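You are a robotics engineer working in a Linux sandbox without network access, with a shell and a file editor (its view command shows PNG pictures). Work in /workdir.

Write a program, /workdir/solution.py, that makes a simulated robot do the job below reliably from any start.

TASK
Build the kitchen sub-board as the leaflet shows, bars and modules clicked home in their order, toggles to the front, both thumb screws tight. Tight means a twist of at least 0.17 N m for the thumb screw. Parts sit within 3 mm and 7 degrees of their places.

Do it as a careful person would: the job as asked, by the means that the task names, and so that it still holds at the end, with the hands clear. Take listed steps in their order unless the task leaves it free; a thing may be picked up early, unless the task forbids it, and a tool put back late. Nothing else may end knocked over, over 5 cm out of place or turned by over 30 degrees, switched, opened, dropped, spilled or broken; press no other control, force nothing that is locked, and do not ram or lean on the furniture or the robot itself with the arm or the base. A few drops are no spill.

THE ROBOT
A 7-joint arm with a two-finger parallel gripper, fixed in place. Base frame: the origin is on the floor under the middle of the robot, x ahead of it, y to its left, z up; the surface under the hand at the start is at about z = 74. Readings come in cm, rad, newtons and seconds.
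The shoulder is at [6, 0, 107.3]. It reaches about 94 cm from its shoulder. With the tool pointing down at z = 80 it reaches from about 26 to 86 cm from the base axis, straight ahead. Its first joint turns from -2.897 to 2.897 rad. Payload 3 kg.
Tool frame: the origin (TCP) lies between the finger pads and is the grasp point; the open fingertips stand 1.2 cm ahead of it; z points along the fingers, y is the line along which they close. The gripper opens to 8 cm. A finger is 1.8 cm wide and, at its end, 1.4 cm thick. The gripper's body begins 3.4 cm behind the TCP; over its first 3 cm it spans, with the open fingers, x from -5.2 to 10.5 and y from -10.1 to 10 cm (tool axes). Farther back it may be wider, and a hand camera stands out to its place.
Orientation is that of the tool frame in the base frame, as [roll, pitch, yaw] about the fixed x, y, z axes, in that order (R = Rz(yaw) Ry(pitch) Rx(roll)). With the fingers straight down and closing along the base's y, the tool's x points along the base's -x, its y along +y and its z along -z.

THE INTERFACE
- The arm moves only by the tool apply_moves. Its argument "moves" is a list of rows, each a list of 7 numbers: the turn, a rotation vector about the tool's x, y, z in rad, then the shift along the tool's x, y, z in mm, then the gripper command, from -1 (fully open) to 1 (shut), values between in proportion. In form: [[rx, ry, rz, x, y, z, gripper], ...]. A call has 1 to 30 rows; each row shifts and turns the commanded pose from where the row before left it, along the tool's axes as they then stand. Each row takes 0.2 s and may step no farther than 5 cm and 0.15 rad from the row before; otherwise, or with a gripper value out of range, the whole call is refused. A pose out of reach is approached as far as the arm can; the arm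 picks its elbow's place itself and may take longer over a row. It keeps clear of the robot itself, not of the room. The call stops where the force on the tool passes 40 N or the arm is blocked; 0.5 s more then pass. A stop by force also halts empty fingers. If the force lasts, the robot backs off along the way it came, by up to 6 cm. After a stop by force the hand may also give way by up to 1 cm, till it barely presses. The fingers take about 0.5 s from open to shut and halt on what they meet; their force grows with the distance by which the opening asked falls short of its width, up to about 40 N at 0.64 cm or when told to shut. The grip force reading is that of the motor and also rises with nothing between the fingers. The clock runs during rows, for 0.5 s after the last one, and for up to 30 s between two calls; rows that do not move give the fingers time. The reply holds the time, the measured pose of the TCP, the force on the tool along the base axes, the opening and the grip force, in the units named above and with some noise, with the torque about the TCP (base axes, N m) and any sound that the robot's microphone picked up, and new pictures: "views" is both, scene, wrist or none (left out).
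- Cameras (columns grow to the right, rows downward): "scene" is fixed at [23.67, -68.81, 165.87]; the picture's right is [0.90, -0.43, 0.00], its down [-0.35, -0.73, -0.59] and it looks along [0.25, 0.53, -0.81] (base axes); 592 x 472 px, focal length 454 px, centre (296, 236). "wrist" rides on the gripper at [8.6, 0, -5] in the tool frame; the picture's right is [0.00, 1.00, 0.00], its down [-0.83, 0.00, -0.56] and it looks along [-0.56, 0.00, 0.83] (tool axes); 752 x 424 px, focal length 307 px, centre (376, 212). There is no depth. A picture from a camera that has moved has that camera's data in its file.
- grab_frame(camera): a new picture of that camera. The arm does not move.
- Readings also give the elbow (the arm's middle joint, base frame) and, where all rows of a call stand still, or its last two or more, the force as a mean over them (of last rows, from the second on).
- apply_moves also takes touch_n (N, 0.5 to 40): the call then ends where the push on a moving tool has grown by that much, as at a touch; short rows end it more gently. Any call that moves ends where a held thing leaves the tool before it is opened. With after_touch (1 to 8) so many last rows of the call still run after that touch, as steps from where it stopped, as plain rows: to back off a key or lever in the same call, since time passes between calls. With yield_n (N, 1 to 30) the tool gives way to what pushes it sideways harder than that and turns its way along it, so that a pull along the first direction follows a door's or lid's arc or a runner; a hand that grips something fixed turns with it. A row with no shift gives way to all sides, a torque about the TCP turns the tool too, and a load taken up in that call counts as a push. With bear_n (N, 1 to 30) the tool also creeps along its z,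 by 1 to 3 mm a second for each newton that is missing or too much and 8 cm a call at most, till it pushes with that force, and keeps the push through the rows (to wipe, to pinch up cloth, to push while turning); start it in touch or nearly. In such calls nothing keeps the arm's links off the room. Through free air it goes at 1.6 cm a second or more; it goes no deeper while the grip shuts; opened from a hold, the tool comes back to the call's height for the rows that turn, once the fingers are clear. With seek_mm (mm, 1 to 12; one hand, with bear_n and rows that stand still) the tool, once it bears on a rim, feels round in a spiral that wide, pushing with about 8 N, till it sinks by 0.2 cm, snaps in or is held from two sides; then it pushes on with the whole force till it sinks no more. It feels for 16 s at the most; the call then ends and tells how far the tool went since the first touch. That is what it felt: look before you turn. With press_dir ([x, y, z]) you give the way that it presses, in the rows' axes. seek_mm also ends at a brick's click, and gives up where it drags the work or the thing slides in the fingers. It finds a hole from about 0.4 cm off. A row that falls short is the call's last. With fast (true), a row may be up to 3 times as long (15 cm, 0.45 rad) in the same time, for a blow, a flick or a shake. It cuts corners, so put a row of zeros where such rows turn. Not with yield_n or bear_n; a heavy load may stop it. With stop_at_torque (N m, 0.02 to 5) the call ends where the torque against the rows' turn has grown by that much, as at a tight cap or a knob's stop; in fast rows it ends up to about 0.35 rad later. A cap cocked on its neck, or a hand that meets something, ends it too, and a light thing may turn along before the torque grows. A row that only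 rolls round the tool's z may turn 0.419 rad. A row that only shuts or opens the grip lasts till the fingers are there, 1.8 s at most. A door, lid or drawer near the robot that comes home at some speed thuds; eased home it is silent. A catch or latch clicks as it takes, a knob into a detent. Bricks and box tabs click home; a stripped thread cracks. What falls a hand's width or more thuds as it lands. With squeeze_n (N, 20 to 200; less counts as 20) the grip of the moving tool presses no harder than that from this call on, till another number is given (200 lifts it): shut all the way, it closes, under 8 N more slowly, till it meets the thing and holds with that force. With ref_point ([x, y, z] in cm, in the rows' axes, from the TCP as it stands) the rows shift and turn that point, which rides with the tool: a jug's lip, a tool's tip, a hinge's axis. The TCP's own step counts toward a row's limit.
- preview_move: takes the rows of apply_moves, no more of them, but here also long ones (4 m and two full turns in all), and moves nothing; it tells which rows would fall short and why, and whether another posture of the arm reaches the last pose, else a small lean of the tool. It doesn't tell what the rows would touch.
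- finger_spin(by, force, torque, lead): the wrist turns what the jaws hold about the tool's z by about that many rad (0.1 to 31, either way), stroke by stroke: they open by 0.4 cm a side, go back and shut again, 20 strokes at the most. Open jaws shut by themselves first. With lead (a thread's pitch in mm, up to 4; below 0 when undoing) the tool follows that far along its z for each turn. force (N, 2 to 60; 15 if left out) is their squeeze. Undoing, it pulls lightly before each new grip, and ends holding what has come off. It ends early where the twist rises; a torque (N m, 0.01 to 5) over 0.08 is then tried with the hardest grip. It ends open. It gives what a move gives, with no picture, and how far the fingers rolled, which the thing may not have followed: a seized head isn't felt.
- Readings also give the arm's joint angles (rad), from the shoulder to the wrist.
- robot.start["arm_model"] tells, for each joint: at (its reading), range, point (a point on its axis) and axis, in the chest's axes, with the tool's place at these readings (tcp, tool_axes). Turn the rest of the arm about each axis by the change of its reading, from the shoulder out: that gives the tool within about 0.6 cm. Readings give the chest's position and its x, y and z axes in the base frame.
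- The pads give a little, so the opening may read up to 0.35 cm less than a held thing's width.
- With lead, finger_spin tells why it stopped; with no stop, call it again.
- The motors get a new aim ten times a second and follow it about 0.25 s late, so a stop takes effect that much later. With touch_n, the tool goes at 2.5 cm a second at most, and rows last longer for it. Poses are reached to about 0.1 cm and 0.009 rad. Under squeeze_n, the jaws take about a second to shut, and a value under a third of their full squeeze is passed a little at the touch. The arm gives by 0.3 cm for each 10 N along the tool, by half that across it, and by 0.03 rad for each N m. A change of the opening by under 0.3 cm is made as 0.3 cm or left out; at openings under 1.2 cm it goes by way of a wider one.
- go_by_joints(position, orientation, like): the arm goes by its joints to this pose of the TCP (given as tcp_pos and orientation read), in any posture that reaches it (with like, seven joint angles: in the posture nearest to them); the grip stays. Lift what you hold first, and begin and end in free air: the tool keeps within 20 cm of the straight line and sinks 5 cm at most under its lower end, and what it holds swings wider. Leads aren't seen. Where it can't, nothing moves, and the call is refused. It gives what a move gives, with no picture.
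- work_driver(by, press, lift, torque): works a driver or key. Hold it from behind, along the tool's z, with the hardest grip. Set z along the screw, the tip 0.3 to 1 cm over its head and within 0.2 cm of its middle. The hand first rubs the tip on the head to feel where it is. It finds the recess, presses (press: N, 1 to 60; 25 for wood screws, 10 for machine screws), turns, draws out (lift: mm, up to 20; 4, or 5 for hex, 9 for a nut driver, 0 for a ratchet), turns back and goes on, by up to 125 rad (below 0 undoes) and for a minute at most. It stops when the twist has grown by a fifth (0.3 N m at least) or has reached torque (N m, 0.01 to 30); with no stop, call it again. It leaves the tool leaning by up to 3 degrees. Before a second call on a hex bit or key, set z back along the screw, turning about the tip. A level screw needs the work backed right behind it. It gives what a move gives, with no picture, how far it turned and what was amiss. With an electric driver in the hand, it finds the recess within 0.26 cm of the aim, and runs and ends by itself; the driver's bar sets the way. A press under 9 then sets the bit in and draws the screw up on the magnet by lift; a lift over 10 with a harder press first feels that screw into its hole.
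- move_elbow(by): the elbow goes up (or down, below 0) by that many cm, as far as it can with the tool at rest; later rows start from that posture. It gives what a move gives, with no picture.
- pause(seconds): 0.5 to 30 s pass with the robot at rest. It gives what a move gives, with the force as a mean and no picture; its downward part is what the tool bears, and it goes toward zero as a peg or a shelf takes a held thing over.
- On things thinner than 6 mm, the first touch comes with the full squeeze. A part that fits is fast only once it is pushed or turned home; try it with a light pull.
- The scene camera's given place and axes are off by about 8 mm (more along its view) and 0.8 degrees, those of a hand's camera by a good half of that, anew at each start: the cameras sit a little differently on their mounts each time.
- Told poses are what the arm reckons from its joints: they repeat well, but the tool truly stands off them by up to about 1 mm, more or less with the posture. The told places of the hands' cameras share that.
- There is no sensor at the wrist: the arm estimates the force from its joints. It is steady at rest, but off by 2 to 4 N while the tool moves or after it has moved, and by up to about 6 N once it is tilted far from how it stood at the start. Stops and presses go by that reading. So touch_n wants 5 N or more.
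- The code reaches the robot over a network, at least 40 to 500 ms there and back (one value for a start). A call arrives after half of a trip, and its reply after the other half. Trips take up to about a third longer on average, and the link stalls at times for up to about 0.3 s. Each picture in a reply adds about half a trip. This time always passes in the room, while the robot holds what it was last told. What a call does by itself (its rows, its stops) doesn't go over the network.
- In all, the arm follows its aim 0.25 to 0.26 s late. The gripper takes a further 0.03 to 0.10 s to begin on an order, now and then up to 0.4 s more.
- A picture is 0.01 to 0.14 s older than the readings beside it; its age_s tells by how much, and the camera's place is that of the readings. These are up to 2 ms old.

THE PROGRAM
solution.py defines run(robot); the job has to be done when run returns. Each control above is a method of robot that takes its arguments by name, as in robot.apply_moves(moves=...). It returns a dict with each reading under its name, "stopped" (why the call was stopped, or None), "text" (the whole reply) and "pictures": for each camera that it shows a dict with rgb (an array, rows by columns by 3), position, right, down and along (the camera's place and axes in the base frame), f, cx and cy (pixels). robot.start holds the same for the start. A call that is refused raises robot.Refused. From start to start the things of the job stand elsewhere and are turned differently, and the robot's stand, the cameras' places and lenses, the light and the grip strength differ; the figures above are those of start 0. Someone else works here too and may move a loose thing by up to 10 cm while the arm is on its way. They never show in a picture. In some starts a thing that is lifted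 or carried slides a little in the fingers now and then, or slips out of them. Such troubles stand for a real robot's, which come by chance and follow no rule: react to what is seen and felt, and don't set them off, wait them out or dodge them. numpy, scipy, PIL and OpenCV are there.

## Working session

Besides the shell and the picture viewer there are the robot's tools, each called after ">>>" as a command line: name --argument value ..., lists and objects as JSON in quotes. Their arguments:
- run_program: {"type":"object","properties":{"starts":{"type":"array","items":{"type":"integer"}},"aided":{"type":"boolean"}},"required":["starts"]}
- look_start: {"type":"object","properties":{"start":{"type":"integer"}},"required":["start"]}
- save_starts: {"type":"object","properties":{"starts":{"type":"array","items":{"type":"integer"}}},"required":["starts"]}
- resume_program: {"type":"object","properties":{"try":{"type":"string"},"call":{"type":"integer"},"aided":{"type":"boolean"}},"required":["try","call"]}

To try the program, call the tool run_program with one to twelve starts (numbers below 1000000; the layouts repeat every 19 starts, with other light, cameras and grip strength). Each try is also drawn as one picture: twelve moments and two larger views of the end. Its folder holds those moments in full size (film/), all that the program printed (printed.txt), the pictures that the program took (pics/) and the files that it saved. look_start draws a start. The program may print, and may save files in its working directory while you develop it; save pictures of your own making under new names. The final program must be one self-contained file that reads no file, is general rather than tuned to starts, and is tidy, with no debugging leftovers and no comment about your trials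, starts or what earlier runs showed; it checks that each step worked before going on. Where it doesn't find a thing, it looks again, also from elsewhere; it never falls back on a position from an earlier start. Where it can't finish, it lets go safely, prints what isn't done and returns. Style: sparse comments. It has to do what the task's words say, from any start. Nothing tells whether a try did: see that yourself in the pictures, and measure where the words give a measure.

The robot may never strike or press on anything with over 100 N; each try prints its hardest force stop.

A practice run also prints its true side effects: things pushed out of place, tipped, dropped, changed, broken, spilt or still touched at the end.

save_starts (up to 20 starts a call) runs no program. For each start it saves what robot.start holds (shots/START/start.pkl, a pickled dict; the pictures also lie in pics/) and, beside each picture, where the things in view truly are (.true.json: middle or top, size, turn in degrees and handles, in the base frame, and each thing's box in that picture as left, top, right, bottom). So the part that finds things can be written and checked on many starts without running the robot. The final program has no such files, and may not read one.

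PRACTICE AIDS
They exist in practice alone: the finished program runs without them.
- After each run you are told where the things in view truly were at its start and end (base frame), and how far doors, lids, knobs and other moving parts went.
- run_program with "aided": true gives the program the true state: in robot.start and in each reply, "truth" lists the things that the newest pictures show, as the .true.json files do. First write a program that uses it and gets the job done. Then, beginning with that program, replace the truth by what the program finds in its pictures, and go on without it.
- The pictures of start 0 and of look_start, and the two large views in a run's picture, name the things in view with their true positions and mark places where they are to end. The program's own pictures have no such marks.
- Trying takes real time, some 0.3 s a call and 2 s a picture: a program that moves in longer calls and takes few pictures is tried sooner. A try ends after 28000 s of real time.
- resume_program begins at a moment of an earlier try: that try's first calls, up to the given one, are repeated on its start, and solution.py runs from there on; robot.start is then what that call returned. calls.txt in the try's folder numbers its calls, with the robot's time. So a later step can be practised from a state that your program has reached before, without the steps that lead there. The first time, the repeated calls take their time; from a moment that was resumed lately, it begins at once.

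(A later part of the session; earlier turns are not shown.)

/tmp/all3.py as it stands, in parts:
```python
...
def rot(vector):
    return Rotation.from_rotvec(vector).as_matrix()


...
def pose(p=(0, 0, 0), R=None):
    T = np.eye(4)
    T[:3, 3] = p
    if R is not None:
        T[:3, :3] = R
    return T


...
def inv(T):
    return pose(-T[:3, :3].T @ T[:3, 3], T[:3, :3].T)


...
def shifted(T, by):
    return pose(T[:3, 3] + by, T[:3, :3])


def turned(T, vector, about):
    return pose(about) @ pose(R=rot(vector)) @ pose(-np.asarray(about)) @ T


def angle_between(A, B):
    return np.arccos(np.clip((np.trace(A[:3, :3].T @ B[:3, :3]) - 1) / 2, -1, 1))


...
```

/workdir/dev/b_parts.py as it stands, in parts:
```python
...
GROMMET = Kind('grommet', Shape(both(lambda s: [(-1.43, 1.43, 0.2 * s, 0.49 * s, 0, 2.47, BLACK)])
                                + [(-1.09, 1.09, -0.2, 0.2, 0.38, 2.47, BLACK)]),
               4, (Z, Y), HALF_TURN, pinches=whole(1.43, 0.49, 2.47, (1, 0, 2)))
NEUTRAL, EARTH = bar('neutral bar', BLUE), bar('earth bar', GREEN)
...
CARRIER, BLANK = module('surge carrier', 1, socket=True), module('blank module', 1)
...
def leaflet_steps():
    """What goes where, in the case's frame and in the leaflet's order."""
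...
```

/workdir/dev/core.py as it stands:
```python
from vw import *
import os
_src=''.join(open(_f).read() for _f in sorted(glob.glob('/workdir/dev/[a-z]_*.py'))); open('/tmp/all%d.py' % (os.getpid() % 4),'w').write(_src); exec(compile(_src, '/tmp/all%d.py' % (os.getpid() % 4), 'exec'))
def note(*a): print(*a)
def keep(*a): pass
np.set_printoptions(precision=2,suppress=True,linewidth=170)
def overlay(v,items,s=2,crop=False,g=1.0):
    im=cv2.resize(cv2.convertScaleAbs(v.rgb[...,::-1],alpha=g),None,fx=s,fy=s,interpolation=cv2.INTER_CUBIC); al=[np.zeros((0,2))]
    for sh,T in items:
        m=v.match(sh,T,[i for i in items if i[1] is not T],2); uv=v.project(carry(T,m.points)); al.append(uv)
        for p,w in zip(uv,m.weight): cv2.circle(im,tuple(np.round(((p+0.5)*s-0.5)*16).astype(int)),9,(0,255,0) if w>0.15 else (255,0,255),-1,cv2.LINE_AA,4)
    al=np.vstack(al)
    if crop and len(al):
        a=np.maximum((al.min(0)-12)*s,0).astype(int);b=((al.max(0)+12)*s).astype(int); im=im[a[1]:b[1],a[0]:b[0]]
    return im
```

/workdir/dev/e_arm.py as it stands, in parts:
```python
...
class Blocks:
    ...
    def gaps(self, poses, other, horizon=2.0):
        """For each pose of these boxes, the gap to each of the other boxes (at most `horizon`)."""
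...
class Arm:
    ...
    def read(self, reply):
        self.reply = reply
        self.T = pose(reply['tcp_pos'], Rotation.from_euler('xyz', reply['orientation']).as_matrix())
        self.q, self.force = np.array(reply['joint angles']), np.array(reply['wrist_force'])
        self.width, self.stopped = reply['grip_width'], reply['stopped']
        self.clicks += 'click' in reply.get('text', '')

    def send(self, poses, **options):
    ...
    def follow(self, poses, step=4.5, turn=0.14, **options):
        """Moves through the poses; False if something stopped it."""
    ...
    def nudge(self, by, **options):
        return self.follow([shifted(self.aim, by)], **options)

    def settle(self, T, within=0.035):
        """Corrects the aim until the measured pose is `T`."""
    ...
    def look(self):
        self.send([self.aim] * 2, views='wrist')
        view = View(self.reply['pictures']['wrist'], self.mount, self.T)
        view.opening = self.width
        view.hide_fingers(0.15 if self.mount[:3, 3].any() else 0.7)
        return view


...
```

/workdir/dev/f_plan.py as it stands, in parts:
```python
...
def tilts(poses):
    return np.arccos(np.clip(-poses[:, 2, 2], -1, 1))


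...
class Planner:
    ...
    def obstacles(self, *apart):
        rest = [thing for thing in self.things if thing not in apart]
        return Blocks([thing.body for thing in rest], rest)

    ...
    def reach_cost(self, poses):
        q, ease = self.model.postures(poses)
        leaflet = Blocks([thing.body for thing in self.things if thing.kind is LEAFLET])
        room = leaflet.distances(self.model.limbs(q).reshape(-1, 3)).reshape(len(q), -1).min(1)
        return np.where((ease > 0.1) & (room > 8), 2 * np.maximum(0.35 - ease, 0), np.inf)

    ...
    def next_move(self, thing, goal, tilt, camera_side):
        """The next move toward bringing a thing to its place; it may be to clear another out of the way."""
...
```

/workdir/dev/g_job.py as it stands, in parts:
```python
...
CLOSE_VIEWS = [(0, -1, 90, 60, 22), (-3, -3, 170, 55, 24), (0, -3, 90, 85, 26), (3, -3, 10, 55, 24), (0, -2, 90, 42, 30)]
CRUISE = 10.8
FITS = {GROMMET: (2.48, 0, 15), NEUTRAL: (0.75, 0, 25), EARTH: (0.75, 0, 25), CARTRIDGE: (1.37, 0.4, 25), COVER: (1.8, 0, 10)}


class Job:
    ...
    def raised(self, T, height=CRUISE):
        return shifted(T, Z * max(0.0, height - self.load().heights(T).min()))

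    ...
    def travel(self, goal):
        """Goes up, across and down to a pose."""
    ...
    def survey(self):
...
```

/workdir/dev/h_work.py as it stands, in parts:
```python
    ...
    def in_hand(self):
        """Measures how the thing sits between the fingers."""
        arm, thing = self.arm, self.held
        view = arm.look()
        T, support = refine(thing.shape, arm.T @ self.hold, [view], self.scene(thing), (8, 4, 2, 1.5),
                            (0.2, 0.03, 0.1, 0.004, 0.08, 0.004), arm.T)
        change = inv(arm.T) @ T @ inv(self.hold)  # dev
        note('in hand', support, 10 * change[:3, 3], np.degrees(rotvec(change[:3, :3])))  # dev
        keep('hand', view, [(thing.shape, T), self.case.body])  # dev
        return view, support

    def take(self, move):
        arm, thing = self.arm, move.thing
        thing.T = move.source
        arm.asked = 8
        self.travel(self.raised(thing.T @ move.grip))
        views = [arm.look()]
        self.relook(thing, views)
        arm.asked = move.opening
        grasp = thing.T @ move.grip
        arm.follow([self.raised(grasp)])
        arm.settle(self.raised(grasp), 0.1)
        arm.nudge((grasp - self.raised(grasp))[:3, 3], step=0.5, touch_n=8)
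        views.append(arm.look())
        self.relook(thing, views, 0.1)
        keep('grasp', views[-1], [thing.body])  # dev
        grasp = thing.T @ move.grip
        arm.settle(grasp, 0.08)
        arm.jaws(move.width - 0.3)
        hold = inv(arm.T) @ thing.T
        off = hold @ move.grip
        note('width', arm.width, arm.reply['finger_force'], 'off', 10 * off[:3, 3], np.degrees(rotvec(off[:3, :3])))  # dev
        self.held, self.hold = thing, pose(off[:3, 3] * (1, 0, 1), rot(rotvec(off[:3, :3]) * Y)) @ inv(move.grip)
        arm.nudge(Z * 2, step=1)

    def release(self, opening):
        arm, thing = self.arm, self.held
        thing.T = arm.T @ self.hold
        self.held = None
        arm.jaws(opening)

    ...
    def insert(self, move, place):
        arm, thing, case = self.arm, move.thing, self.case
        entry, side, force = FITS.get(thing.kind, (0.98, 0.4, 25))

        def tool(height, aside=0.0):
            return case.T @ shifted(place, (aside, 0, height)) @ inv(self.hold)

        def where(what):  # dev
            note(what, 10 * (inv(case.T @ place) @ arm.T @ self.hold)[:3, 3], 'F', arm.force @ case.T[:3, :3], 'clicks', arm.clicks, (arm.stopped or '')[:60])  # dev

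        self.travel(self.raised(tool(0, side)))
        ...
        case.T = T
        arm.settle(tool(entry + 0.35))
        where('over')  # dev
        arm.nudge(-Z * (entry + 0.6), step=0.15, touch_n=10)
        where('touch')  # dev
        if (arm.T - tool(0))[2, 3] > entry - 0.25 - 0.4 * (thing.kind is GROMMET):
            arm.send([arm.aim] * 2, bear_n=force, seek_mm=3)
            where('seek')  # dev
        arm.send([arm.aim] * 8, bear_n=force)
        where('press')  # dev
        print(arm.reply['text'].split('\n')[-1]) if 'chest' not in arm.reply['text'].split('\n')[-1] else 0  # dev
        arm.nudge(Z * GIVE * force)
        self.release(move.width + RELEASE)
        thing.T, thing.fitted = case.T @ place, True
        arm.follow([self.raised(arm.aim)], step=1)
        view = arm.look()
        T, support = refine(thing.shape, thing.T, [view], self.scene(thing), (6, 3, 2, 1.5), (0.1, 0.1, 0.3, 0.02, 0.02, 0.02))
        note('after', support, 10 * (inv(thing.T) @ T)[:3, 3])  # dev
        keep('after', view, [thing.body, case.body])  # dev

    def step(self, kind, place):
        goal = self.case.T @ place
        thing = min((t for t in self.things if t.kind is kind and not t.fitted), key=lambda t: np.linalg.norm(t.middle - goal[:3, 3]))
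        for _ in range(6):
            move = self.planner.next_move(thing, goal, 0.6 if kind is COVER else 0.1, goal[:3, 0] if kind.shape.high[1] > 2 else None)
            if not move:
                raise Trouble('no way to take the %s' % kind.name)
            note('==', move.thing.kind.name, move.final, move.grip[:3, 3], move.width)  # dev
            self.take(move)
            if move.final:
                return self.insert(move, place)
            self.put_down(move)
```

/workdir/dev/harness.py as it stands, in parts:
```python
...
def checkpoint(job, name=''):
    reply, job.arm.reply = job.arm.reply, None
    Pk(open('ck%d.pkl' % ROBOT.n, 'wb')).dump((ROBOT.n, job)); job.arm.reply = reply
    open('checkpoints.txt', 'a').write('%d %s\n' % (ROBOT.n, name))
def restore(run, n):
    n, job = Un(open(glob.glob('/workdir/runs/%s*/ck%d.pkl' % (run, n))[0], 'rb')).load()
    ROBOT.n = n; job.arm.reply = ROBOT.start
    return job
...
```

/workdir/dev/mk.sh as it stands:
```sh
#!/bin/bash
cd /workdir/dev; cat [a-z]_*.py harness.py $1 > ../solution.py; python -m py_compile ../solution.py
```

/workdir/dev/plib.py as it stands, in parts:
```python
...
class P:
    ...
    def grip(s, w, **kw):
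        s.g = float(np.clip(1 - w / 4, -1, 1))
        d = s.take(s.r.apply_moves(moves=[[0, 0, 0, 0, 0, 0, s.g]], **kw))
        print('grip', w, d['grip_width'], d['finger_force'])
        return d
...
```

```bash
cd /workdir/dev; head -36 ../runs/017*/printed.txt | cut -c1-120; cat ../runs/017*/checkpoints.txt; python sv.py 017 154_after,174_after,168_hand,230_hand 170 2
```

```text
84 == grommet True [0.   0.   1.54] 0.98
87 relook grommet 0.67 [0.19 0.37 0.  ] 0.36
90 relook grommet 0.64 [-0.1   0.02 -0.25] 0.22
91 width 0.96 13.30 off [ 0.22 -0.64 -2.36] [-0.19 -0.23  0.4 ]
96 low [-0.17  0.08 28.11] F [ 0.78 -0.78  1.1 ] clicks 0 
97 in hand 0.65 [-1.07 -0.08  0.01] [0.02 0.39 0.01]
97 case 0.64 [-0.04 -0.39 -0.  ]
99 over [ 0.21  0.13 28.21] F [-0.21 -0.78  2.3 ] clicks 0 
100 touch [-0.16 -0.07 -0.09] F [ 0.71 -2.26  9.4 ] clicks 0 
101 press [-0.23  0.59 -0.69] F [ 0.14 -1.55 13.  ] clicks 0 
105 after 0.77 [ 0.19  0.14 -0.18]
105 == grommet True [0.   0.   1.54] 0.98
108 relook grommet 0.68 [0.04 0.24 0.  ] 1.98
112 relook grommet 0.65 [ 0.02 -0.01 -0.13] 0.24
113 width 0.96 16.90 off [ 0.7   0.08 -0.8 ] [ 0.02 -0.13  0.19]
118 low [-0.1   0.54 27.84] F [ 0.64 -1.2   1.4 ] clicks 0 
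119 in hand 0.64 [-0.94 -0.15 -0.03] [ 0.02  0.55 -0.03]
119 case 0.63 [ 0.07  0.39 -0.12]
124 over [ 1.24 -0.67 28.57] F [-0.71  1.13  1.3 ] clicks 0 
125 touch [ 1.16 -0.32 20.67] F [-0.78 -0.64  2.7 ] clicks 0 stopped in row 10: the force on the tool changed by as much
126 seek [-0.52 -0.71 -0.74] F [ 0.14 -1.55  3.7 ] clicks 0 stopped in row 2: it sank and bears again, or is held from t
127 press [-0.37  0.15 -0.64] F [-0.28 -5.65 13.3 ] clicks 0 
131 after 0.65 [-0.12 -0.01 -0.51]
131 == neutral bar True [-2.68  0.    3.26] 0.82
135 relook neutral bar 0.41 [-0.61  0.11  0.  ] 0.08
139 relook neutral bar 0.38 [-0.01  0.01  0.27] 0.03
140 width 0.78 32.20 off [ 0.32  0.58 -0.34] [-0.34  0.28  0.12]
145 low [-0.55  0.76 11.26] F [ 0.99 -0.42  1.9 ] clicks 0 
146 in hand 0.61 [-0.01 -0.14 -0.13] [ 0.04 -0.05 -0.04]
146 case 0.49 [-0.15 -0.15  0.05]
148 over [ 0.26 -0.35 11.6 ] F [-0.85 -0.42  1.1 ] clicks 0 
149 touch [-0.02 -0.    1.56] F [ 0.14 -0.42  3.1 ] clicks 0 stopped in row 9: the force on the tool changed by as much 
150 press [-0.65  0.37  0.15] F [ 0.78 -7.56 25.6 ] clicks 0 
154 after 0.75 [0.62 0.31 2.09]
154 == earth bar True [-2.68  0.    3.26] 0.82
157 relook earth bar 0.47 [-0.13  0.01  0.  ] 0.01
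105 3
131 4
154 5
174 6
199 7
240 8
```

View /workdir/v/t.png

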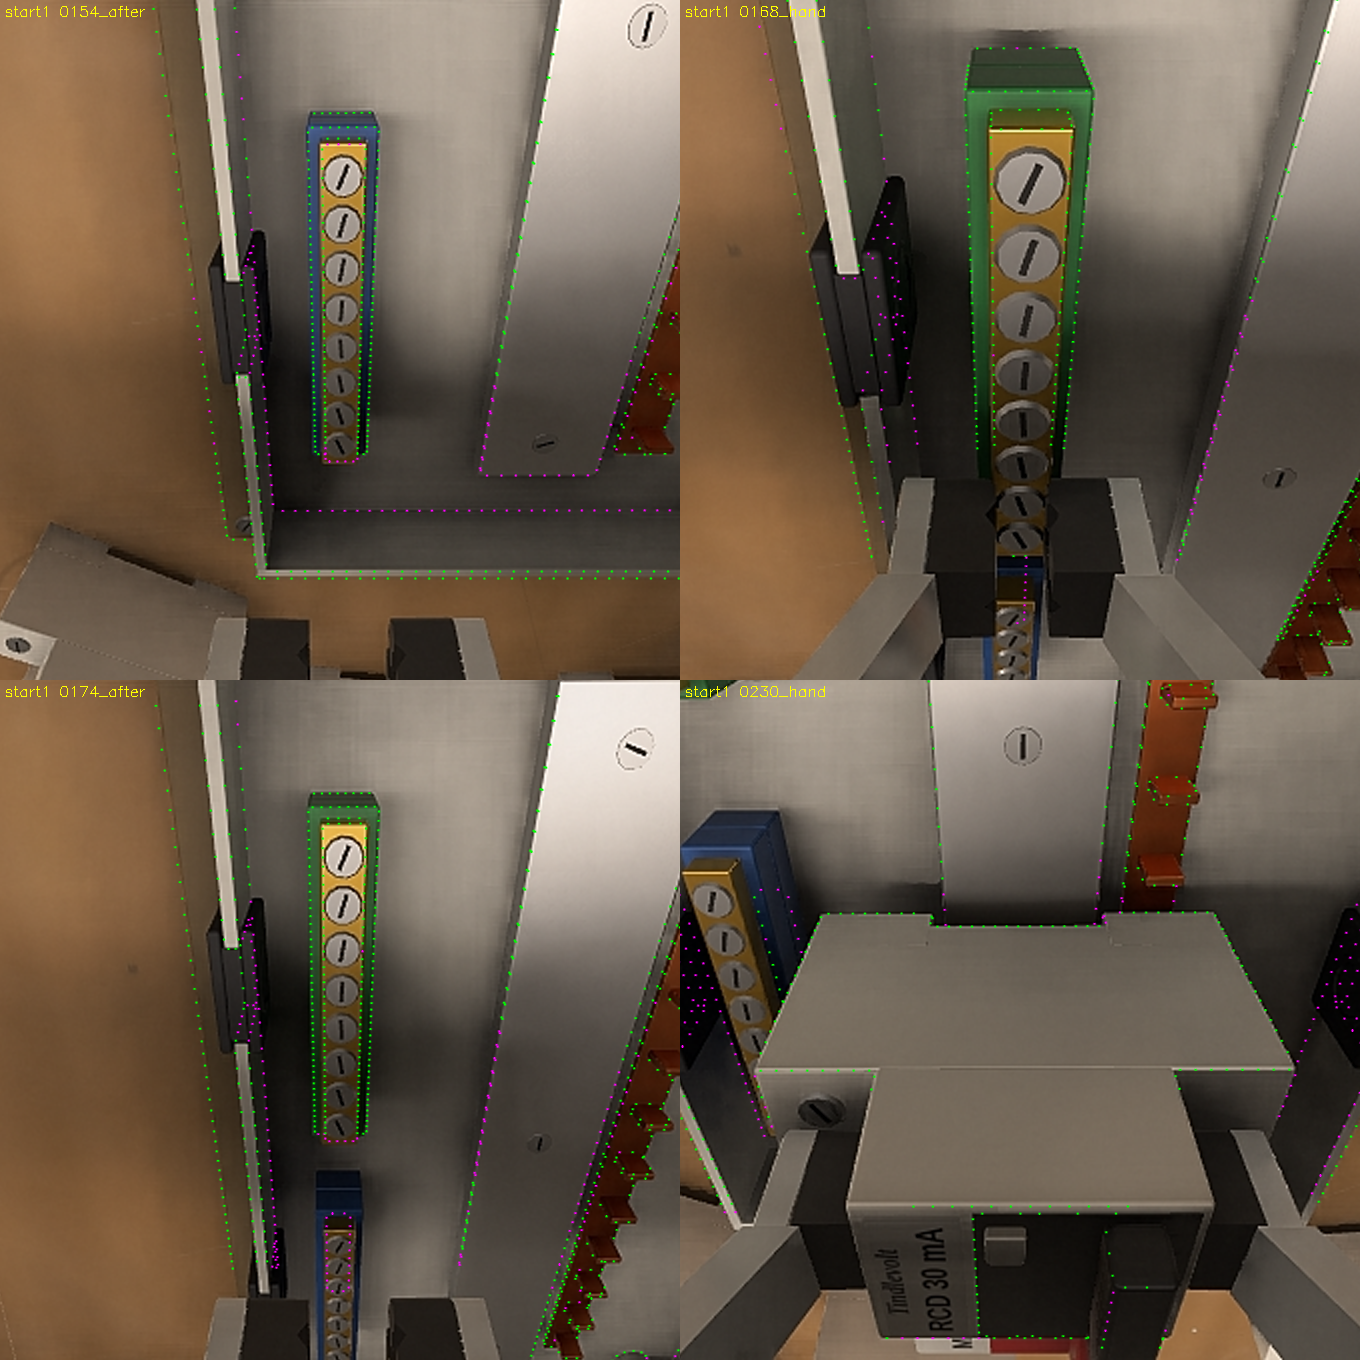

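```bash
cd /workdir/dev; python - <<'E'
s=open('e_arm.py').read()
s=s.replace("self.clicks += 'click' in reply.get('text', '')","self.clicks += any(sound in str(reply.get('heard')) for sound in ('snap', 'click'))")
open('e_arm.py','w').write(s)
s=open('h_work.py').read()
s=s.replace("        arm.send([arm.aim] * 8, bear_n=force)\n","        arm.asked = 0\n        arm.send([arm.aim] * 8, bear_n=force)\n")
s=s.replace("        arm.follow([self.raised(arm.aim)], step=1)\n        view = arm.look()","        arm.follow([self.raised(arm.aim)], step=1)\n        if thing.kind in PRESS and arm.clicks == clicks:\n            self.press(thing, PRESS[thing.kind])\n        view = arm.look()")
s=s.replace("        def tool(height","        clicks = arm.clicks\n\n        def tool(height")
s=s.replace('''        keep('hand', view, [(thing.shape, T), self.case.body])  # dev
''','''        keep('hand', view, [(thing.shape, T), self.case.body])  # dev
        if np.linalg.norm((T - arm.T @ self.hold)[:3, 3]) > 0.15 or thing.kind is not GROMMET:
            self.hold = inv(arm.T) @ T
''')
s=s.replace("    def step(self",'''    def press(self, thing, spot):
        """Pushes a part home with the shut fingertips."""
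        arm, clicks = self.arm, self.arm.clicks
        down = [turned(pose(Z * 1.2, rot(Z * turn) @ rot(X * np.pi)), Y * lean, 0 * Z)
                for turn in np.arange(4) * np.pi / 2 for lean in (0, 0.1)]
        poses = np.array([thing.T @ shifted(T, spot) for T in down])
        room = self.planner.gaps(poses, 0, 0, self.planner.obstacles(thing)).min(1)
        cost = self.planner.reach_cost(poses) - 5 * np.minimum(room, 0.4) + tilts(poses) + [0.2 * angle_between(T, arm.T) for T in poses]
        T = poses[cost.argmin()]
        note('press', room, cost.argmin())  # dev
        arm.asked = 0
        self.travel(self.raised(T))
        arm.settle(self.raised(T), 0.06)
        arm.nudge((T - self.raised(T))[:3, 3] + Z * 0.8, step=0.5, touch_n=8)
        arm.nudge(-Z * 1.0, step=0.15, touch_n=8)
        for force in (8, 12, 16, 20, 25, 30):
            arm.send([arm.aim] * 8, bear_n=force)
            note(force, 10 * (inv(T) @ arm.T)[:3, 3], arm.force, arm.clicks, arm.reply.get('heard'))  # dev
            if arm.clicks > clicks:
                break
        arm.follow([self.raised(arm.aim)], step=1)

    def step(self''')
open('h_work.py','w').write(s)
s=open('g_job.py').read()
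s=s.replace("CRUISE = 10.8\n","CRUISE = 10.8\nPRESS = {NEUTRAL: (0, 0, 2.37), EARTH: (0, 0, 2.37), CARRIER: (0.35, 0, 3.02)}\n")
open('g_job.py','w').write(s)
E
cat > x3.py <<'E'
def main(robot):
    job = restore('017', 131)
    for k, (kind, place) in list(enumerate(leaflet_steps()))[4:9]:
        job.step(kind, place); checkpoint(job, k + 1)
E
./mk.sh x3.py
```

```text
(no output)
```

>>> resume_program --try "017_start1" --call 131

```text
start 1: the program ran to its end; ended at 476 s after 109 calls; force stops 0; side effects: none; picture: runs/018_start1/film.png
truly, at the start (base frame, cm): cable grommet middle [34.0, 24.4, 75.2], turned -37.0 degrees; cable grommet middle [47.7, 6.6, 75.2], turned 110.0 degrees; cable grommet middle [29.5, 27.2, 75.2], turned -1.0 degrees; cable grommet middle [61.0, -0.3, 75.2], turned -163.0 degrees; board cover middle [76.4, 17.0, 75.9], turned 50.0 degrees; ten amp breaker middle [38.0, 63.7, 77.7], turned -76.0 degrees; twenty amp breaker middle [26.3, 62.3, 77.7], turned -53.0 degrees; sixteen amp breaker middle [35.0, 68.9, 77.7], turned -52.0 degrees; thirty-two amp breaker middle [28.6, 75.9, 77.7], turned -64.0 degrees; blank module middle [18.1, 75.7, 77.3], turned -68.0 degrees; sixteen amp breaker middle [12.3, 80.0, 77.7], turned -37.0 degrees; twenty amp breaker middle [17.2, 47.0, 77.7], turned -40.0 degrees; main switch module middle [16.9, 54.1, 77.7], turned -44.0 degrees; safety switch module middle [13.8, 61.7, 75.8], turned -41.0 degrees; surge arrester carrier middle [-3.4, 64.3, 74.9], turned 124.0 degrees; surge cartridge middle [27.8, 34.3, 74.9], turned 45.0 degrees
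truly, at the end (base frame, cm): cable grommet middle [39.5, 31.8, 76.9], turned -45.0 degrees; cable grommet middle [31.7, 39.5, 76.9], turned 135.0 degrees; board cover middle [76.4, 17.0, 75.9], turned 50.0 degrees; twenty amp breaker middle [26.3, 62.3, 77.7], turned -53.0 degrees; thirty-two amp breaker middle [28.6, 75.9, 77.7], turned -64.0 degrees; blank module middle [18.1, 75.7, 77.3], turned -68.0 degrees; sixteen amp breaker middle [12.3, 80.0, 77.7], turned -37.0 degrees; twenty amp breaker middle [17.2, 47.0, 77.7], turned -40.0 degrees; main switch module middle [35.0, 47.7, 79.6], turned -45.0 degrees; safety switch module middle [11.3, 65.5, 75.8], turned 148.0 degrees; surge arrester carrier middle [-3.4, 64.3, 74.9], turned 124.0 degrees; surge cartridge middle [27.8, 34.3, 74.9], turned 45.0 degrees; thumb screw middle [3.0, 54.5, 76.1], turned -140.0 degrees; thumb screw middle [6.6, 50.2, 76.1], turned -140.0 degrees; screw holder middle [4.8, 52.3, 75.0], turned -50.0 degrees
]
170 == earth bar True [-2.68  0.    3.26] 0.82
173 relook earth bar 0.45 [-0.13 -0.12  0.  ] 0.08
177 relook earth bar 0.47 [-0.03 -0.02  0.21] 0.09
179 width 0.78 32.90 off [ 0.27 -0.14 -0.13] [ 0.31  0.11 -0.18]
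184 low [ 1.8   0.36 11.23] F [-0.42 -0.57  1.5 ] clicks 1 
185 in hand 0.72 [ 0.37 -0.23 -0.08] [ 0.05  0.09 -0.08]
185 case 0.52 [0.25 0.29 0.09]
186 over [-0.28  0.24 10.75] F [ 1.77 -0.49  0.9 ] clicks 1 
187 touch [-0.07  0.38  1.6 ] F [ 1.34 -1.06  3.7 ] clicks 1 stopped in row 9: the force on the tool changed by as much a
188 press [-0.56  0.83 -0.25] F [ 0.14 -8.34 23.6 ] clicks 1 
191 press [0.42 0.42 0.8  0.8  0.42 0.42 0.8  0.8 ] 0
198 8 [ 1.4  -0.19 -1.34] [-1.9 -2.5  6.9] 1 None
199 12 [ 1.4  -0.19 -1.34] [-3.  -3.7 11.1] 1 None
200 16 [ 1.4  -0.19 -1.24] [-4.4 -5.2 15.4] 1 None
201 20 [ 1.4  -0.33 -1.04] [-5.6 -6.6 19.7] 1 None
202 25 [ 1.26 -0.19 -0.24] [-6.9 -6.9 24.5] 2 snap
204 after 0.69 [ 0.27  0.26 -0.08]
204 == main switch True [0.   0.   5.78] 4.48
206 relook main switch 0.76 [-0.1   0.35 -0.  ] 0.11
210 relook main switch 0.68 [-0.17  0.09 -0.46] 0.11
212 width 4.48 17.30 off [-0.16  0.22 -0.02] [-0.07 -0.05  0.08]
218 low [ 5.27 -1.49 14.33] F [ 0.85  0.14 -0.7 ] clicks 2 
219 in hand 0.64 [ 0.61 -0.15 -0.25] [-0.08 -0.68  0.04]
219 case 0.72 [ 0.08 -0.09 -0.13]
222 over [-0.13 -0.4  13.32] F [ 1.41 -0.71 -1.1 ] clicks 2 
223 touch [-0.39  0.21  1.31] F [0.21 0.21 8.1 ] clicks 2 
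224 press [-0.07 -0.01  0.11] F [ 2.62 -8.83 24.1 ] clicks 3 
heard: snap
228 after 0.70 [-0.15  0.02  0.32]
228 == safety switch False [2.29 0.   6.06] 4.48
231 relook safety switch 0.71 [-0.08  0.31 -0.  ] 0.00
235 relook safety switch 0.66 [-0.07  0.05 -0.08] 0.00
237 width 4.48 17.60 off [-0.53  0.12 -0.54] [-0.    0.08  0.12]
Traceback (most recent call last):
  File "solution.py", line 1521, in run
    try: main(ROBOT)
         ~~~~^^^^^^^
  File "solution.py", line 1527, in main
    job.step(kind, place); checkpoint(job, k + 1)
    ~~~~~~~~^^^^^^^^^^^^^
  File "solution.py", line 1478, in step
    self.put_down(move)
    ~~~~~~~~~~~~~^^^^^^
  File "solution.py", line 1389, in put_down
    self.travel(self.raised(move.goal @ inv(self.hold)))
    ~~~~~~~~~~~^^^^^^^^^^^^^^^^^^^^^^^^^^^^^^^^^^^^^^^^^
  File "solution.py", line 1263, in travel
    raise Trouble('stopped on the way: %s' % arm.stopped)
<run_path>.Trouble: stopped on the way: stopped in row 9: the held thing left the tool; the commanded pose is now the measured one
240 real 64s
```

```bash
cd /workdir/dev
cat ../runs/018*/checkpoints.txt; sed -i 's/arm.jaws(move.width - 0.3)/arm.jaws(move.width - 0.5)/' h_work.py; sed -i 's/for force in (8, 12, 16, 20, 25, 30)/for force in (27, 30)/' h_work.py
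python - <<'E'
s=open('/workdir/dev/h_work.py').read()
s=s.replace("(0.98, 0.4, 25)","(0.98, 0.4, 27)")
open('/workdir/dev/h_work.py','w').write(s)
E
cat > x3.py <<'E'
def main(robot):
    job = restore('018', 228)
    for k, (kind, place) in list(enumerate(leaflet_steps()))[7:11]:
        job.step(kind, place); checkpoint(job, k + 1)
E
./mk.sh x3.py
```

```text
170 5
204 6
228 7
```

>>> resume_program --try "018_start1" --call 228

```text
start 1: the program ran to its end; ended at 848 s after 224 calls; force stops 1, the hardest at 46 N; side effects: none; picture: runs/019_start1/film.png
truly, at the start (base frame, cm): cable grommet middle [34.0, 24.4, 75.2], turned -37.0 degrees; cable grommet middle [47.7, 6.6, 75.2], turned 110.0 degrees; cable grommet middle [29.5, 27.2, 75.2], turned -1.0 degrees; cable grommet middle [61.0, -0.3, 75.2], turned -163.0 degrees; board cover middle [76.4, 17.0, 75.9], turned 50.0 degrees; ten amp breaker middle [38.0, 63.7, 77.7], turned -76.0 degrees; twenty amp breaker middle [26.3, 62.3, 77.7], turned -53.0 degrees; sixteen amp breaker middle [35.0, 68.9, 77.7], turned -52.0 degrees; thirty-two amp breaker middle [28.6, 75.9, 77.7], turned -64.0 degrees; blank module middle [18.1, 75.7, 77.3], turned -68.0 degrees; sixteen amp breaker middle [12.3, 80.0, 77.7], turned -37.0 degrees; twenty amp breaker middle [17.2, 47.0, 77.7], turned -40.0 degrees; main switch module middle [16.9, 54.1, 77.7], turned -44.0 degrees; safety switch module middle [13.8, 61.7, 75.8], turned -41.0 degrees; surge arrester carrier middle [-3.4, 64.3, 74.9], turned 124.0 degrees; surge cartridge middle [27.8, 34.3, 74.9], turned 45.0 degrees
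truly, at the end (base frame, cm): cable grommet middle [39.5, 31.8, 76.9], turned -45.0 degrees; cable grommet middle [43.2, 51.0, 76.9], turned 135.0 degrees; cable grommet middle [31.7, 39.5, 76.9], turned 135.0 degrees; cable grommet middle [51.0, 43.2, 76.9], turned -45.0 degrees; board cover middle [76.5, 17.0, 75.9], turned 50.0 degrees; ten amp breaker middle [38.0, 63.7, 77.7], turned -76.0 degrees; twenty amp breaker middle [19.7, 65.7, 74.9], turned 130.0 degrees; sixteen amp breaker middle [35.0, 68.9, 77.7], turned -52.0 degrees; thirty-two amp breaker middle [40.7, 42.0, 79.6], turned -45.0 degrees; blank module middle [18.1, 75.7, 77.3], turned -68.0 degrees; sixteen amp breaker middle [12.3, 80.0, 77.7], turned -37.0 degrees; twenty amp breaker middle [17.2, 47.0, 77.7], turned -40.0 degrees; main switch module middle [17.5, 53.6, 77.7], turned -40.0 degrees; safety switch module middle [36.2, 46.5, 79.5], turned -45.0 degrees; surge arrester carrier middle [39.4, 43.3, 78.1], turned -45.0 degrees; surge cartridge middle [51.5, 11.7, 74.9], turned -158.0 degrees
] 0.68
332 width 4.44 20.60 off [-0.19  0.03 -0.28] [ 0.2  -0.15  0.24]
336 in hand 0.90 [-0.42 -0.14  0.65] [ 0.07  0.11 -0.08]
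339 down [-0.12  0.11  0.67] [ 0.8 -1.4  1.2] True
341 == surge cartridge False [0.75 0.   1.79] 4.48
345 relook surge cartridge 0.75 [-0.46  0.16 -0.  ] 0.29
349 relook surge cartridge 0.67 [-0.56 -0.21  0.03] 0.17
351 width 4.44 21.80 off [-0.72  0.15 -0.89] [-0.49 -0.   -0.38]
356 in hand 0.86 [ 0.08 -0.07 -0.14] [-0.07  0.16  0.04]
361 down [ 0.3  -0.31  0.37] [ 0.2 -1.2  2.6] True
363 == surge cartridge False [0.75 0.   1.79] 4.48
366 relook surge cartridge 0.82 [ 0.27 -1.01 -0.  ] 0.48
369 relook surge cartridge 0.78 [-0.08  0.07  0.24] 0.10
371 width 4.44 21.70 off [ 0.63 -0.57 -0.39] [ 0.02 -0.4  -0.07]
375 in hand 0.94 [-0.88 -0.04  0.04] [ 0.03  0.12 -0.04]
378 down [-0.48  0.66  0.2 ] [-0.1  0.   3. ] True
380 == surge cartridge False [0.75 0.   1.79] 4.48
383 relook surge cartridge 0.78 [-0.68 -0.13 -0.  ] 0.01
386 relook surge cartridge 0.60 [-0.39  0.41  0.6 ] 0.04
388 width 4.44 22.20 off [ 0.2  -0.37 -0.36] [ 0.32  0.17 -0.03]
392 in hand 0.95 [-0.46 -0.01  0.35] [ 0.03  0.36 -0.02]
395 down [0.72 0.49 0.55] [ 0.5 -0.9  1.8] True
397 == surge cartridge False [0.75 0.   1.79] 4.48
400 relook surge cartridge 0.75 [ 0.53  0.24 -0.  ] 0.45
403 relook surge cartridge 0.70 [ 0.   -0.18  0.46] 0.44
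406 width 4.44 21.90 off [-0.72 -0.23 -0.11] [ 0.03  0.57 -0.02]
410 in hand 0.91 [-0.49 -0.05  0.15] [-0.03  0.19  0.02]
412 down [0.41 0.52 0.12] [ 0.5 -0.4  2.8] True
414 == surge cartridge False [0.75 0.   1.79] 4.48
417 relook surge cartridge 0.76 [ 0.13 -0.43 -0.  ] 0.07
420 relook surge cartridge 0.61 [-0.35  0.37  0.59] 0.01
422 width 4.44 21.40 off [-0.02 -0.52 -0.25] [ 0.21 -0.11  0.05]
426 in hand 0.94 [-0.24 -0.06  0.1 ] [ 0.01  0.19 -0.  ]
428 down [ 0.14 -0.05  2.9 ] [-0.5 -1.3  1.4] True
430 == 32 A breaker True [-0.    0.    6.06] 4.48
433 relook 32 A breaker 0.71 [ 0.12 -0.37 -0.  ] 0.52
437 relook 32 A breaker 0.66 [-0.02  0.23 -0.37] 0.03
438 width 4.48 22.40 off [-0.48 -0.34 -0.04] [0.04 0.11 0.18]
444 low [ 3.69  0.2  13.59] F [ 0.35 -0.92  0.  ] clicks 4 
445 in hand 0.56 [ 0.22 -0.16  0.18] [ 0.05 -0.56 -0.03]
445 case 0.71 [ 0.01 -0.01  0.05]
446 over [-0.25 -0.14 13.46] F [ 2.4  -0.99  0.6 ] clicks 4 
447 touch [0.04 0.42 0.86] F [ 1.56 -1.84  8.1 ] clicks 4 
448 press [ 0.33  0.1  -0.14] F [ 3.75 -7.84 25.4 ] clicks 5 
stops so far: 1, the hardest at 46 N
452 after 0.69 [0.21 0.11 0.42]
452 real 181s
```

```bash
cd /workdir/dev; head -42 ../runs/019*/printed.txt | cut -c1-130
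```

```text
228 == safety switch False [2.29 0.   6.06] 4.48
231 relook safety switch 0.38 [ 0.14 -0.29 -0.  ] 0.18
236 relook safety switch 0.27 [ 0.13 -0.59  0.3 ] 0.32
241 width 4.48 22.60 off [-0.88 -0.52  0.03] [0.16 0.08 0.18]
246 in hand 0.49 [-1.58 -0.19  0.58] [ 0.04 -5.74 -0.02]
249 down [ 0.08 -0.28  5.13] [ 0.7 -2.5  0.5] True
251 == safety switch True [0.   0.   5.78] 4.48
254 relook safety switch 0.25 [-0.07  0.61  0.  ] 1.02
258 relook safety switch 0.20 [0.2  1.03 0.19] 0.80
259 width 4.48 23.40 off [-0.06 -0.19  0.34] [ 0.21  0.   -0.09]
265 low [ 3.66  0.17 13.19] F [-0.14 -0.85  0.8 ] clicks 3 
266 in hand 0.10 [-0.15 -0.11 -0.09] [-0.01 -0.27  0.  ]
266 case 0.74 [ 0.02  0.29 -0.23]
271 over [ 0.28  0.38 13.11] F [0.64 0.78 0.7 ] clicks 3 
272 touch [-0.05  0.11  9.61] F [ 0.57 -0.71  2.4 ] clicks 3 stopped in row 7: the force on the tool changed by as much a
273 seek [-5.83  0.61  2.89] F [ 0.14 -0.   -1.2 ] clicks 3 stopped in row 2: it sank and bears again, or is held from t
274 press [-6.1   0.31  1.4 ] F [  1.42 -10.74  25.6 ] clicks 3 
stops so far: 1, the hardest at 46 N
278 after 0.21 [-0.02 -0.12  0.64]
278 == surge carrier False [ 1.01 -3.18  4.61] 1.81
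281 relook surge carrier 0.48 [-0.18  0.06 -0.  ] 0.06
285 relook surge carrier 0.43 [ 0.06 -0.04 -0.08] 0.00
286 width 1.78 21.20 off [-1.29  0.4  -1.47] [ 0.16 -0.21  0.15]
291 in hand 0.78 [-0.    0.02  0.16] [ 0.06 -0.09 -0.03]
294 down [-0.04 -0.2   0.63] [-0.4 -1.3  0.6] True
296 == surge carrier True [ 0.51 -3.18  4.38] 1.81
299 relook surge carrier 0.68 [ 0.71  0.25 -0.  ] 0.35
302 relook surge carrier 0.46 [-0.15 -0.04  0.13] 0.07
303 width 1.78 22.40 off [ 0.28 -0.48 -1.78] [-0.32  0.17  0.05]
309 low [ 3.93  0.5  13.09] F [ 0.28 -1.41  0.8 ] clicks 3 
310 in hand 0.53 [ 0.27 -0.1   0.06] [ 0.   -0.08  0.02]
310 case 0.76 [-0.07 -0.14  0.15]
315 over [-0.73 -0.14 13.79] F [-0.14  0.85  0.5 ] clicks 3 
316 touch [ 0.21 -0.22  1.18] F [ 1.77 -0.92  3.1 ] clicks 3 stopped in row 11: the force on the tool changed by as much 
317 press [ 0.27 -0.21  0.12] F [ 4.75 -9.25 27.9 ] clicks 4 
stops so far: 1, the hardest at 46 N
321 after 0.66 [-0.04 -0.18  0.07]
321 == surge cartridge False [0.75 0.   1.79] 4.48
325 relook surge cartridge 0.63 [-0.61  0.33 -0.  ] 0.34
329 relook surge cartridge 0.50 [ 0.8  -0.82  0.1 ] 0.68
332 width 4.44 20.60 off [-0.19  0.03 -0.28] [ 0.2  -0.15  0.24]
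336 in hand 0.90 [-0.42 -0.14  0.65] [ 0.07  0.11 -0.08]
```

View /workdir/runs/019_start1/film.png

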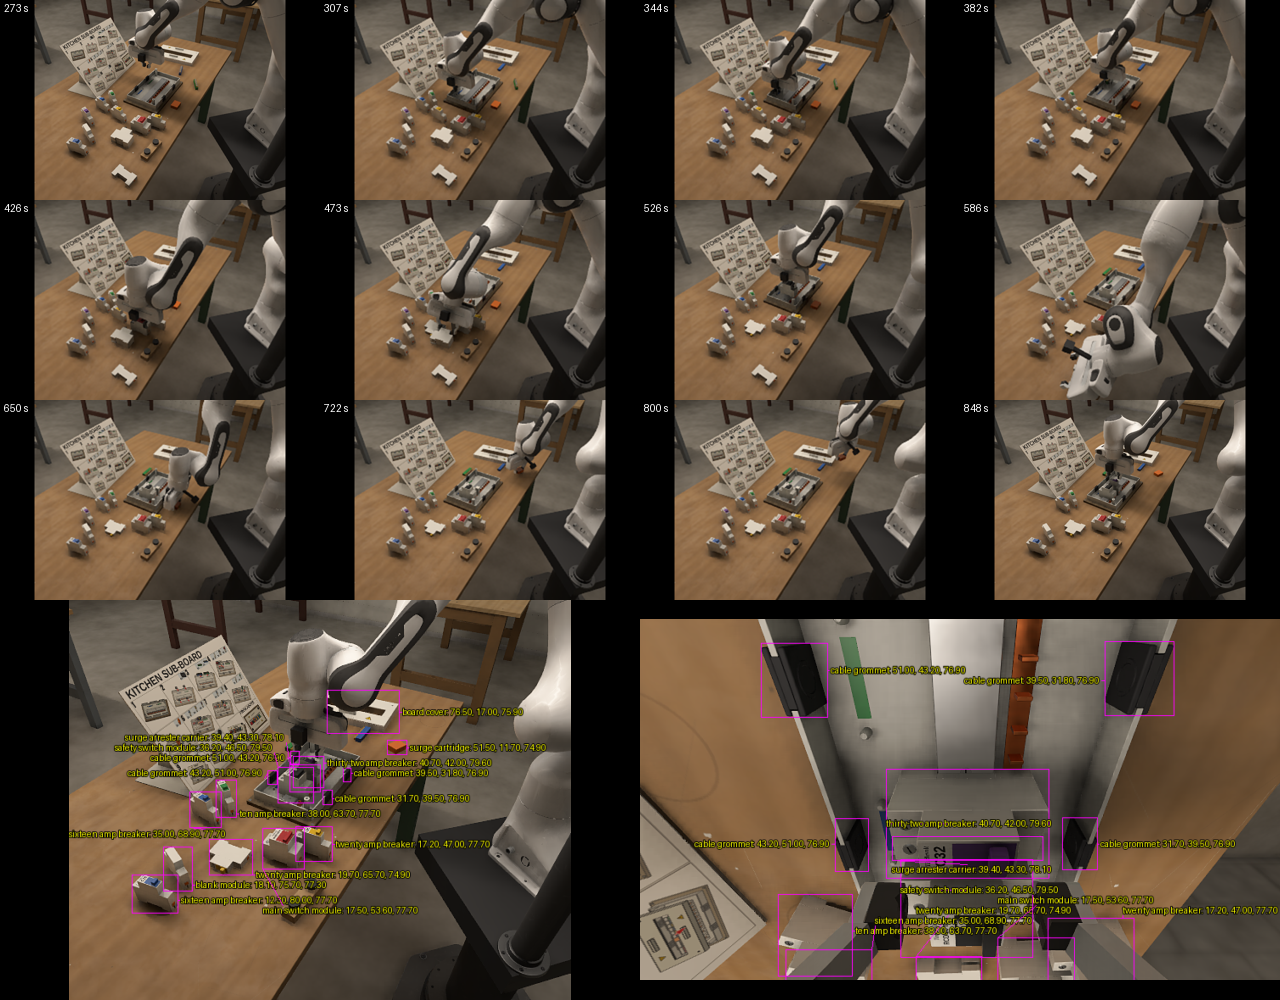

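```bash
cd /workdir/dev
cat > x3.py <<'E'
def main(robot):
    job = Job(robot); job.survey(); checkpoint(job); arm = job.arm
    steps = leaflet_steps()
    job.step(*steps[-3]); checkpoint(job, 'cover')
    for kind, place in steps[-2:]:
        goal = job.case.T @ place
        thing = min((t for t in job.things if t.kind is kind and not t.fitted), key=lambda t: np.linalg.norm(t.middle - goal[:3, 3]))
        move = job.planner.next_move(thing, goal, 0.1, None); note(move.final, move.grip[:3, 3])
        job.take(move)
        tool = lambda h: job.case.T @ shifted(place, Z * h) @ inv(job.hold)
        def where(what): note(what, 10 * (inv(job.case.T @ place) @ arm.T @ job.hold)[:3, 3], 'F', arm.force, arm.reply['moment'], arm.width, arm.stopped, arm.reply.get('heard'))
        job.travel(tool(2.5)); job.in_hand(); arm.settle(tool(1.6)); where('over'); checkpoint(job, 'over')
        arm.nudge(-Z * 1.7, step=0.15, touch_n=6); where('touch'); job.in_hand()
        if (arm.T - tool(0))[2, 3] > 1.1: arm.send([arm.aim] * 2, bear_n=6, seek_mm=3); where('seek')
        for k in range(10):
            arm.read(robot.finger_spin(by=12, force=15, torque=0.22, lead=0.7)); where('spin')
            print([l for l in arm.reply['text'].split('\n') if l not in robot.start['text'] and not l.startswith(('time', 'tcp', 'orien', 'wrist', 'moment', 'grip', 'finger_f', 'joint', 'elbow', 'chest'))])
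            if arm.stopped or 'twist' in arm.reply['text'] and 'no stop' not in arm.reply['text']: break
        arm.aim = arm.T; arm.asked = arm.width; job.release(4); thing.fitted = True; thing.T = goal
        arm.follow([job.raised(arm.aim)], step=1); keep('after', arm.look(), [thing.body])
E
./mk.sh x3.py
```

```text
(no output)
```

>>> run_program --starts '[20]'

```text
start 20: the program ran to its end; ended at 400 s after 102 calls; force stops 0; side effects: none; picture: runs/020_start20/film.png
truly, at the start (base frame, cm): cable grommet middle [34.0, 24.3, 75.2], turned -37.0 degrees; cable grommet middle [47.7, 6.6, 75.2], turned 110.0 degrees; cable grommet middle [29.5, 27.2, 75.2], turned -1.0 degrees; cable grommet middle [61.0, -0.3, 75.2], turned -163.0 degrees; board cover middle [76.4, 17.0, 75.9], turned 50.0 degrees; ten amp breaker middle [38.0, 63.7, 77.7], turned -76.0 degrees; twenty amp breaker middle [26.3, 62.3, 77.7], turned -53.0 degrees; sixteen amp breaker middle [35.0, 68.9, 77.7], turned -52.0 degrees; thirty-two amp breaker middle [28.6, 75.9, 77.7], turned -64.0 degrees; blank module middle [18.1, 75.7, 77.3], turned -68.0 degrees; sixteen amp breaker middle [12.3, 80.0, 77.7], turned -37.0 degrees; twenty amp breaker middle [17.2, 47.0, 77.7], turned -40.0 degrees; main switch module middle [17.0, 54.1, 77.7], turned -44.0 degrees; safety switch module middle [13.8, 61.7, 75.8], turned -41.0 degrees; surge arrester carrier middle [-3.4, 64.3, 74.9], turned 124.0 degrees; surge cartridge middle [27.8, 34.3, 74.9], turned 45.0 degrees
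truly, at the end (base frame, cm): cable grommet middle [34.0, 24.3, 75.2], turned -37.0 degrees; cable grommet middle [47.7, 6.6, 75.2], turned 110.0 degrees; cable grommet middle [29.5, 27.2, 75.2], turned -1.0 degrees; cable grommet middle [61.0, -0.3, 75.2], turned -163.0 degrees; board cover middle [41.5, 41.3, 80.1], turned 135.0 degrees; twenty amp breaker middle [26.3, 62.3, 77.7], turned -53.0 degrees; twenty amp breaker middle [17.2, 47.0, 77.7], turned -40.0 degrees; main switch module middle [17.0, 54.1, 77.7], turned -44.0 degrees; safety switch module middle [13.8, 61.7, 75.8], turned -41.0 degrees; surge arrester carrier middle [-3.4, 64.3, 74.9], turned 124.0 degrees; surge cartridge middle [27.8, 34.3, 74.9], turned 45.0 degrees; neutral bar middle [57.0, 20.9, 75.2], turned -28.0 degrees; earth bar middle [41.3, 17.8, 75.2], turned -15.0 degrees; thumb screw middle [54.2, 37.3, 80.8], turned -122.0 degrees; thumb screw middle [23.4, 49.5, 75.3], turned 130.0 degrees; leaflet middle [65.3, 65.7, 87.3], turned -38.0 degrees
2] [-0.03  0.21 -0.05]
52 case 0.54 [ 0.09 -0.29  0.12]
53 over [ 0.21 -0.   21.96] F [-0.35 -0.64 -1.1 ] clicks 0 
54 touch [0.56 0.7  0.47] F [ 0.56 -1.13  1.5 ] clicks 0 stopped in row 17: the force on the tool changed by as much 
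55 press [0.51 1.   0.58] F [ 1.91 -1.2   7.  ] clicks 0 
59 after 0.60 [0.6  1.1  0.64]
59 True [0.  0.  2.9]
61 relook thumb screw 0.66 [ 0.09 -0.39 -0.  ] 0.01
64 relook thumb screw 0.61 [0.04 0.04 0.04] 0.00
65 width 2.38 22.40 off [-0.42 -0.39 -2.2 ] [ 0.03  0.14 -0.08]
70 in hand 0.59 [-0.21 -0.01 -0.03] [0.   0.04 0.  ]
71 over [ 0.16  0.28 16.94] F [ 1.8 -1.9 -2.7] [0.31, 0.09, 0.08] 2.38 None None
72 touch [0.09 0.15 8.34] F [-0.2  1.1 -0.2] [0.04, -0.05, -0.05] 2.38 stopped in row 8: the force on the tool changed by as much as was asked; the commanded pose now lies on the row's line, as far along as the tool got None
73 in hand 0.60 [ 0.15 -0.   -0.07] [-0.    0.03  0.  ]
74 spin [ 0.96 -0.14  5.51] F [0.3 0.7 0.8] [-0.02, -0.07, 0.07] 0.00 the grip shut on nothing None
['mean force: [0.3, 0.65, 0.78]', 'fingers rolled: 3.665', 'strokes: 2', 'stopped: the grip shut on nothing']
77 True [0.  0.  2.9]
79 relook thumb screw 0.67 [ 0.2  -0.36 -0.  ] 0.00
82 relook thumb screw 0.62 [-0.01 -0.12  0.18] 0.02
83 width 2.41 23.70 off [ 0.21 -0.18 -0.45] [0.1  0.09 0.09]
88 in hand 0.66 [-0.38  0.05  0.02] [-0.01  0.08  0.  ]
93 over [ 0.33  0.37 15.11] F [ 0.  -0.7 -0.1] [0.11, 0.01, 0.13] 2.41 None None
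94 touch [-0.16  0.16  4.91] F [-0.7 -0.7 -0.1] [0.07, -0.21, 0.09] 2.41 stopped in row 9: the force on the tool changed by as much as was asked; the commanded pose now lies on the row's line, as far along as the tool got None
95 in hand 0.74 [0.09 0.01 0.09] [-0.    0.44  0.  ]
96 spin [0.19 0.72 3.03] F [-1.4 -1.4  1.4] [0.18, -0.21, 0.06] 3.81 None None
['mean force: [-0.92, -0.66, 0.17]', 'fingers rolled: 12.008', 'strokes: 5']
97 spin [-0.61 -0.02  0.03] F [-0.3  1.8 -1.5] [-0.12, -0.13, 0.09] 3.81 None None
['mean force: [-0.36, 1.74, -1.47]', 'fingers rolled: 12.008', 'strokes: 5']
98 spin [-0.89  0.01 -2.07] F [-0.9 -0.2  1. ] [0.11, -0.18, -0.04] 3.84 None None
['mean force: [-1.12, -0.38, 0.42]', 'fingers rolled: 12.008', 'strokes: 6']
99 spin [ 0.    0.55 -2.57] F [-2.2  0.1 -1.5] [0.01, -0.27, -0.05] 3.81 the twist at the wrist rose to the torque asked for None
['mean force: [-2.07, -0.09, -1.48]', 'fingers rolled: 1.885', 'strokes: 3', 'stopped: the twist at the wrist rose to the torque asked for']
102 real 212s
```

```bash
cd /workdir/dev; head -14 ../runs/020*/printed.txt | cut -c1-130; cat > x3.py <<'E'
def main(robot):
    job = restore('020', 71); arm = job.arm; kind, place = leaflet_steps()[-2]
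    tool = lambda h: job.case.T @ shifted(place, Z * h) @ inv(job.hold)
    def where(what): note(what, 10 * (inv(job.case.T @ place) @ arm.T @ job.hold)[:3, 3], 'F', arm.force, arm.reply['moment'][2], arm.width, (arm.stopped or '')[:50], arm.reply.get('heard'), arm.reply.get('fingers rolled'))
    def truth(): robot.grab_frame(camera='wrist'); print([t for t in robot.truth if 'thumb' in t['name'] and t['centre'][2] > 79])
    arm.nudge(-Z * 1.7, step=0.15, touch_n=6); where('touch')
    if (arm.T - tool(0))[2, 3] > 0.68: arm.send([arm.aim] * 2, bear_n=6, seek_mm=3); where('seek')
    truth()
    for k in range(4):
        arm.read(robot.finger_spin(by=31, force=15, torque=0.2, lead=0.6)); where('spin')
        if arm.stopped: break
    truth()
    for t in (0.2, 0.25, 0.3, 0.4, 0.5, 0.7, 1.0):
        arm.read(robot.finger_spin(by=2, force=40, torque=t)); where(t); robot.grab_frame(camera='wrist'); print([t['yaw'] for t in robot.truth if 'thumb' in t['name'] and t['centre'][2] > 79])
E
./mk.sh x3.py
```

```text
41 case 0.78 [41.33 41.45 74.01] [-0.04  0.57  0.39]
41 found 23
41 == cover True [-0.   -5.49  3.84] 0.72
43 relook cover 0.61 [-0.26 -0.15 -0.  ] 0.09
46 relook cover 0.52 [ 0.36  0.28 -0.39] 0.03
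47 width 0.78 23.30 off [ 0.01 -0.09  2.07] [ 0.09 -0.14 -0.07]
51 low [-0.12 -0.23 22.18] F [ 0.42 -1.13  0.3 ] clicks 0 
52 in hand 0.41 [ 0.24 -0.03 -0.42] [-0.03  0.21 -0.05]
52 case 0.54 [ 0.09 -0.29  0.12]
53 over [ 0.21 -0.   21.96] F [-0.35 -0.64 -1.1 ] clicks 0 
54 touch [0.56 0.7  0.47] F [ 0.56 -1.13  1.5 ] clicks 0 stopped in row 17: the force on the tool changed by as much 
55 press [0.51 1.   0.58] F [ 1.91 -1.2   7.  ] clicks 0 
59 after 0.60 [0.6  1.1  0.64]
59 True [0.  0.  2.9]
```

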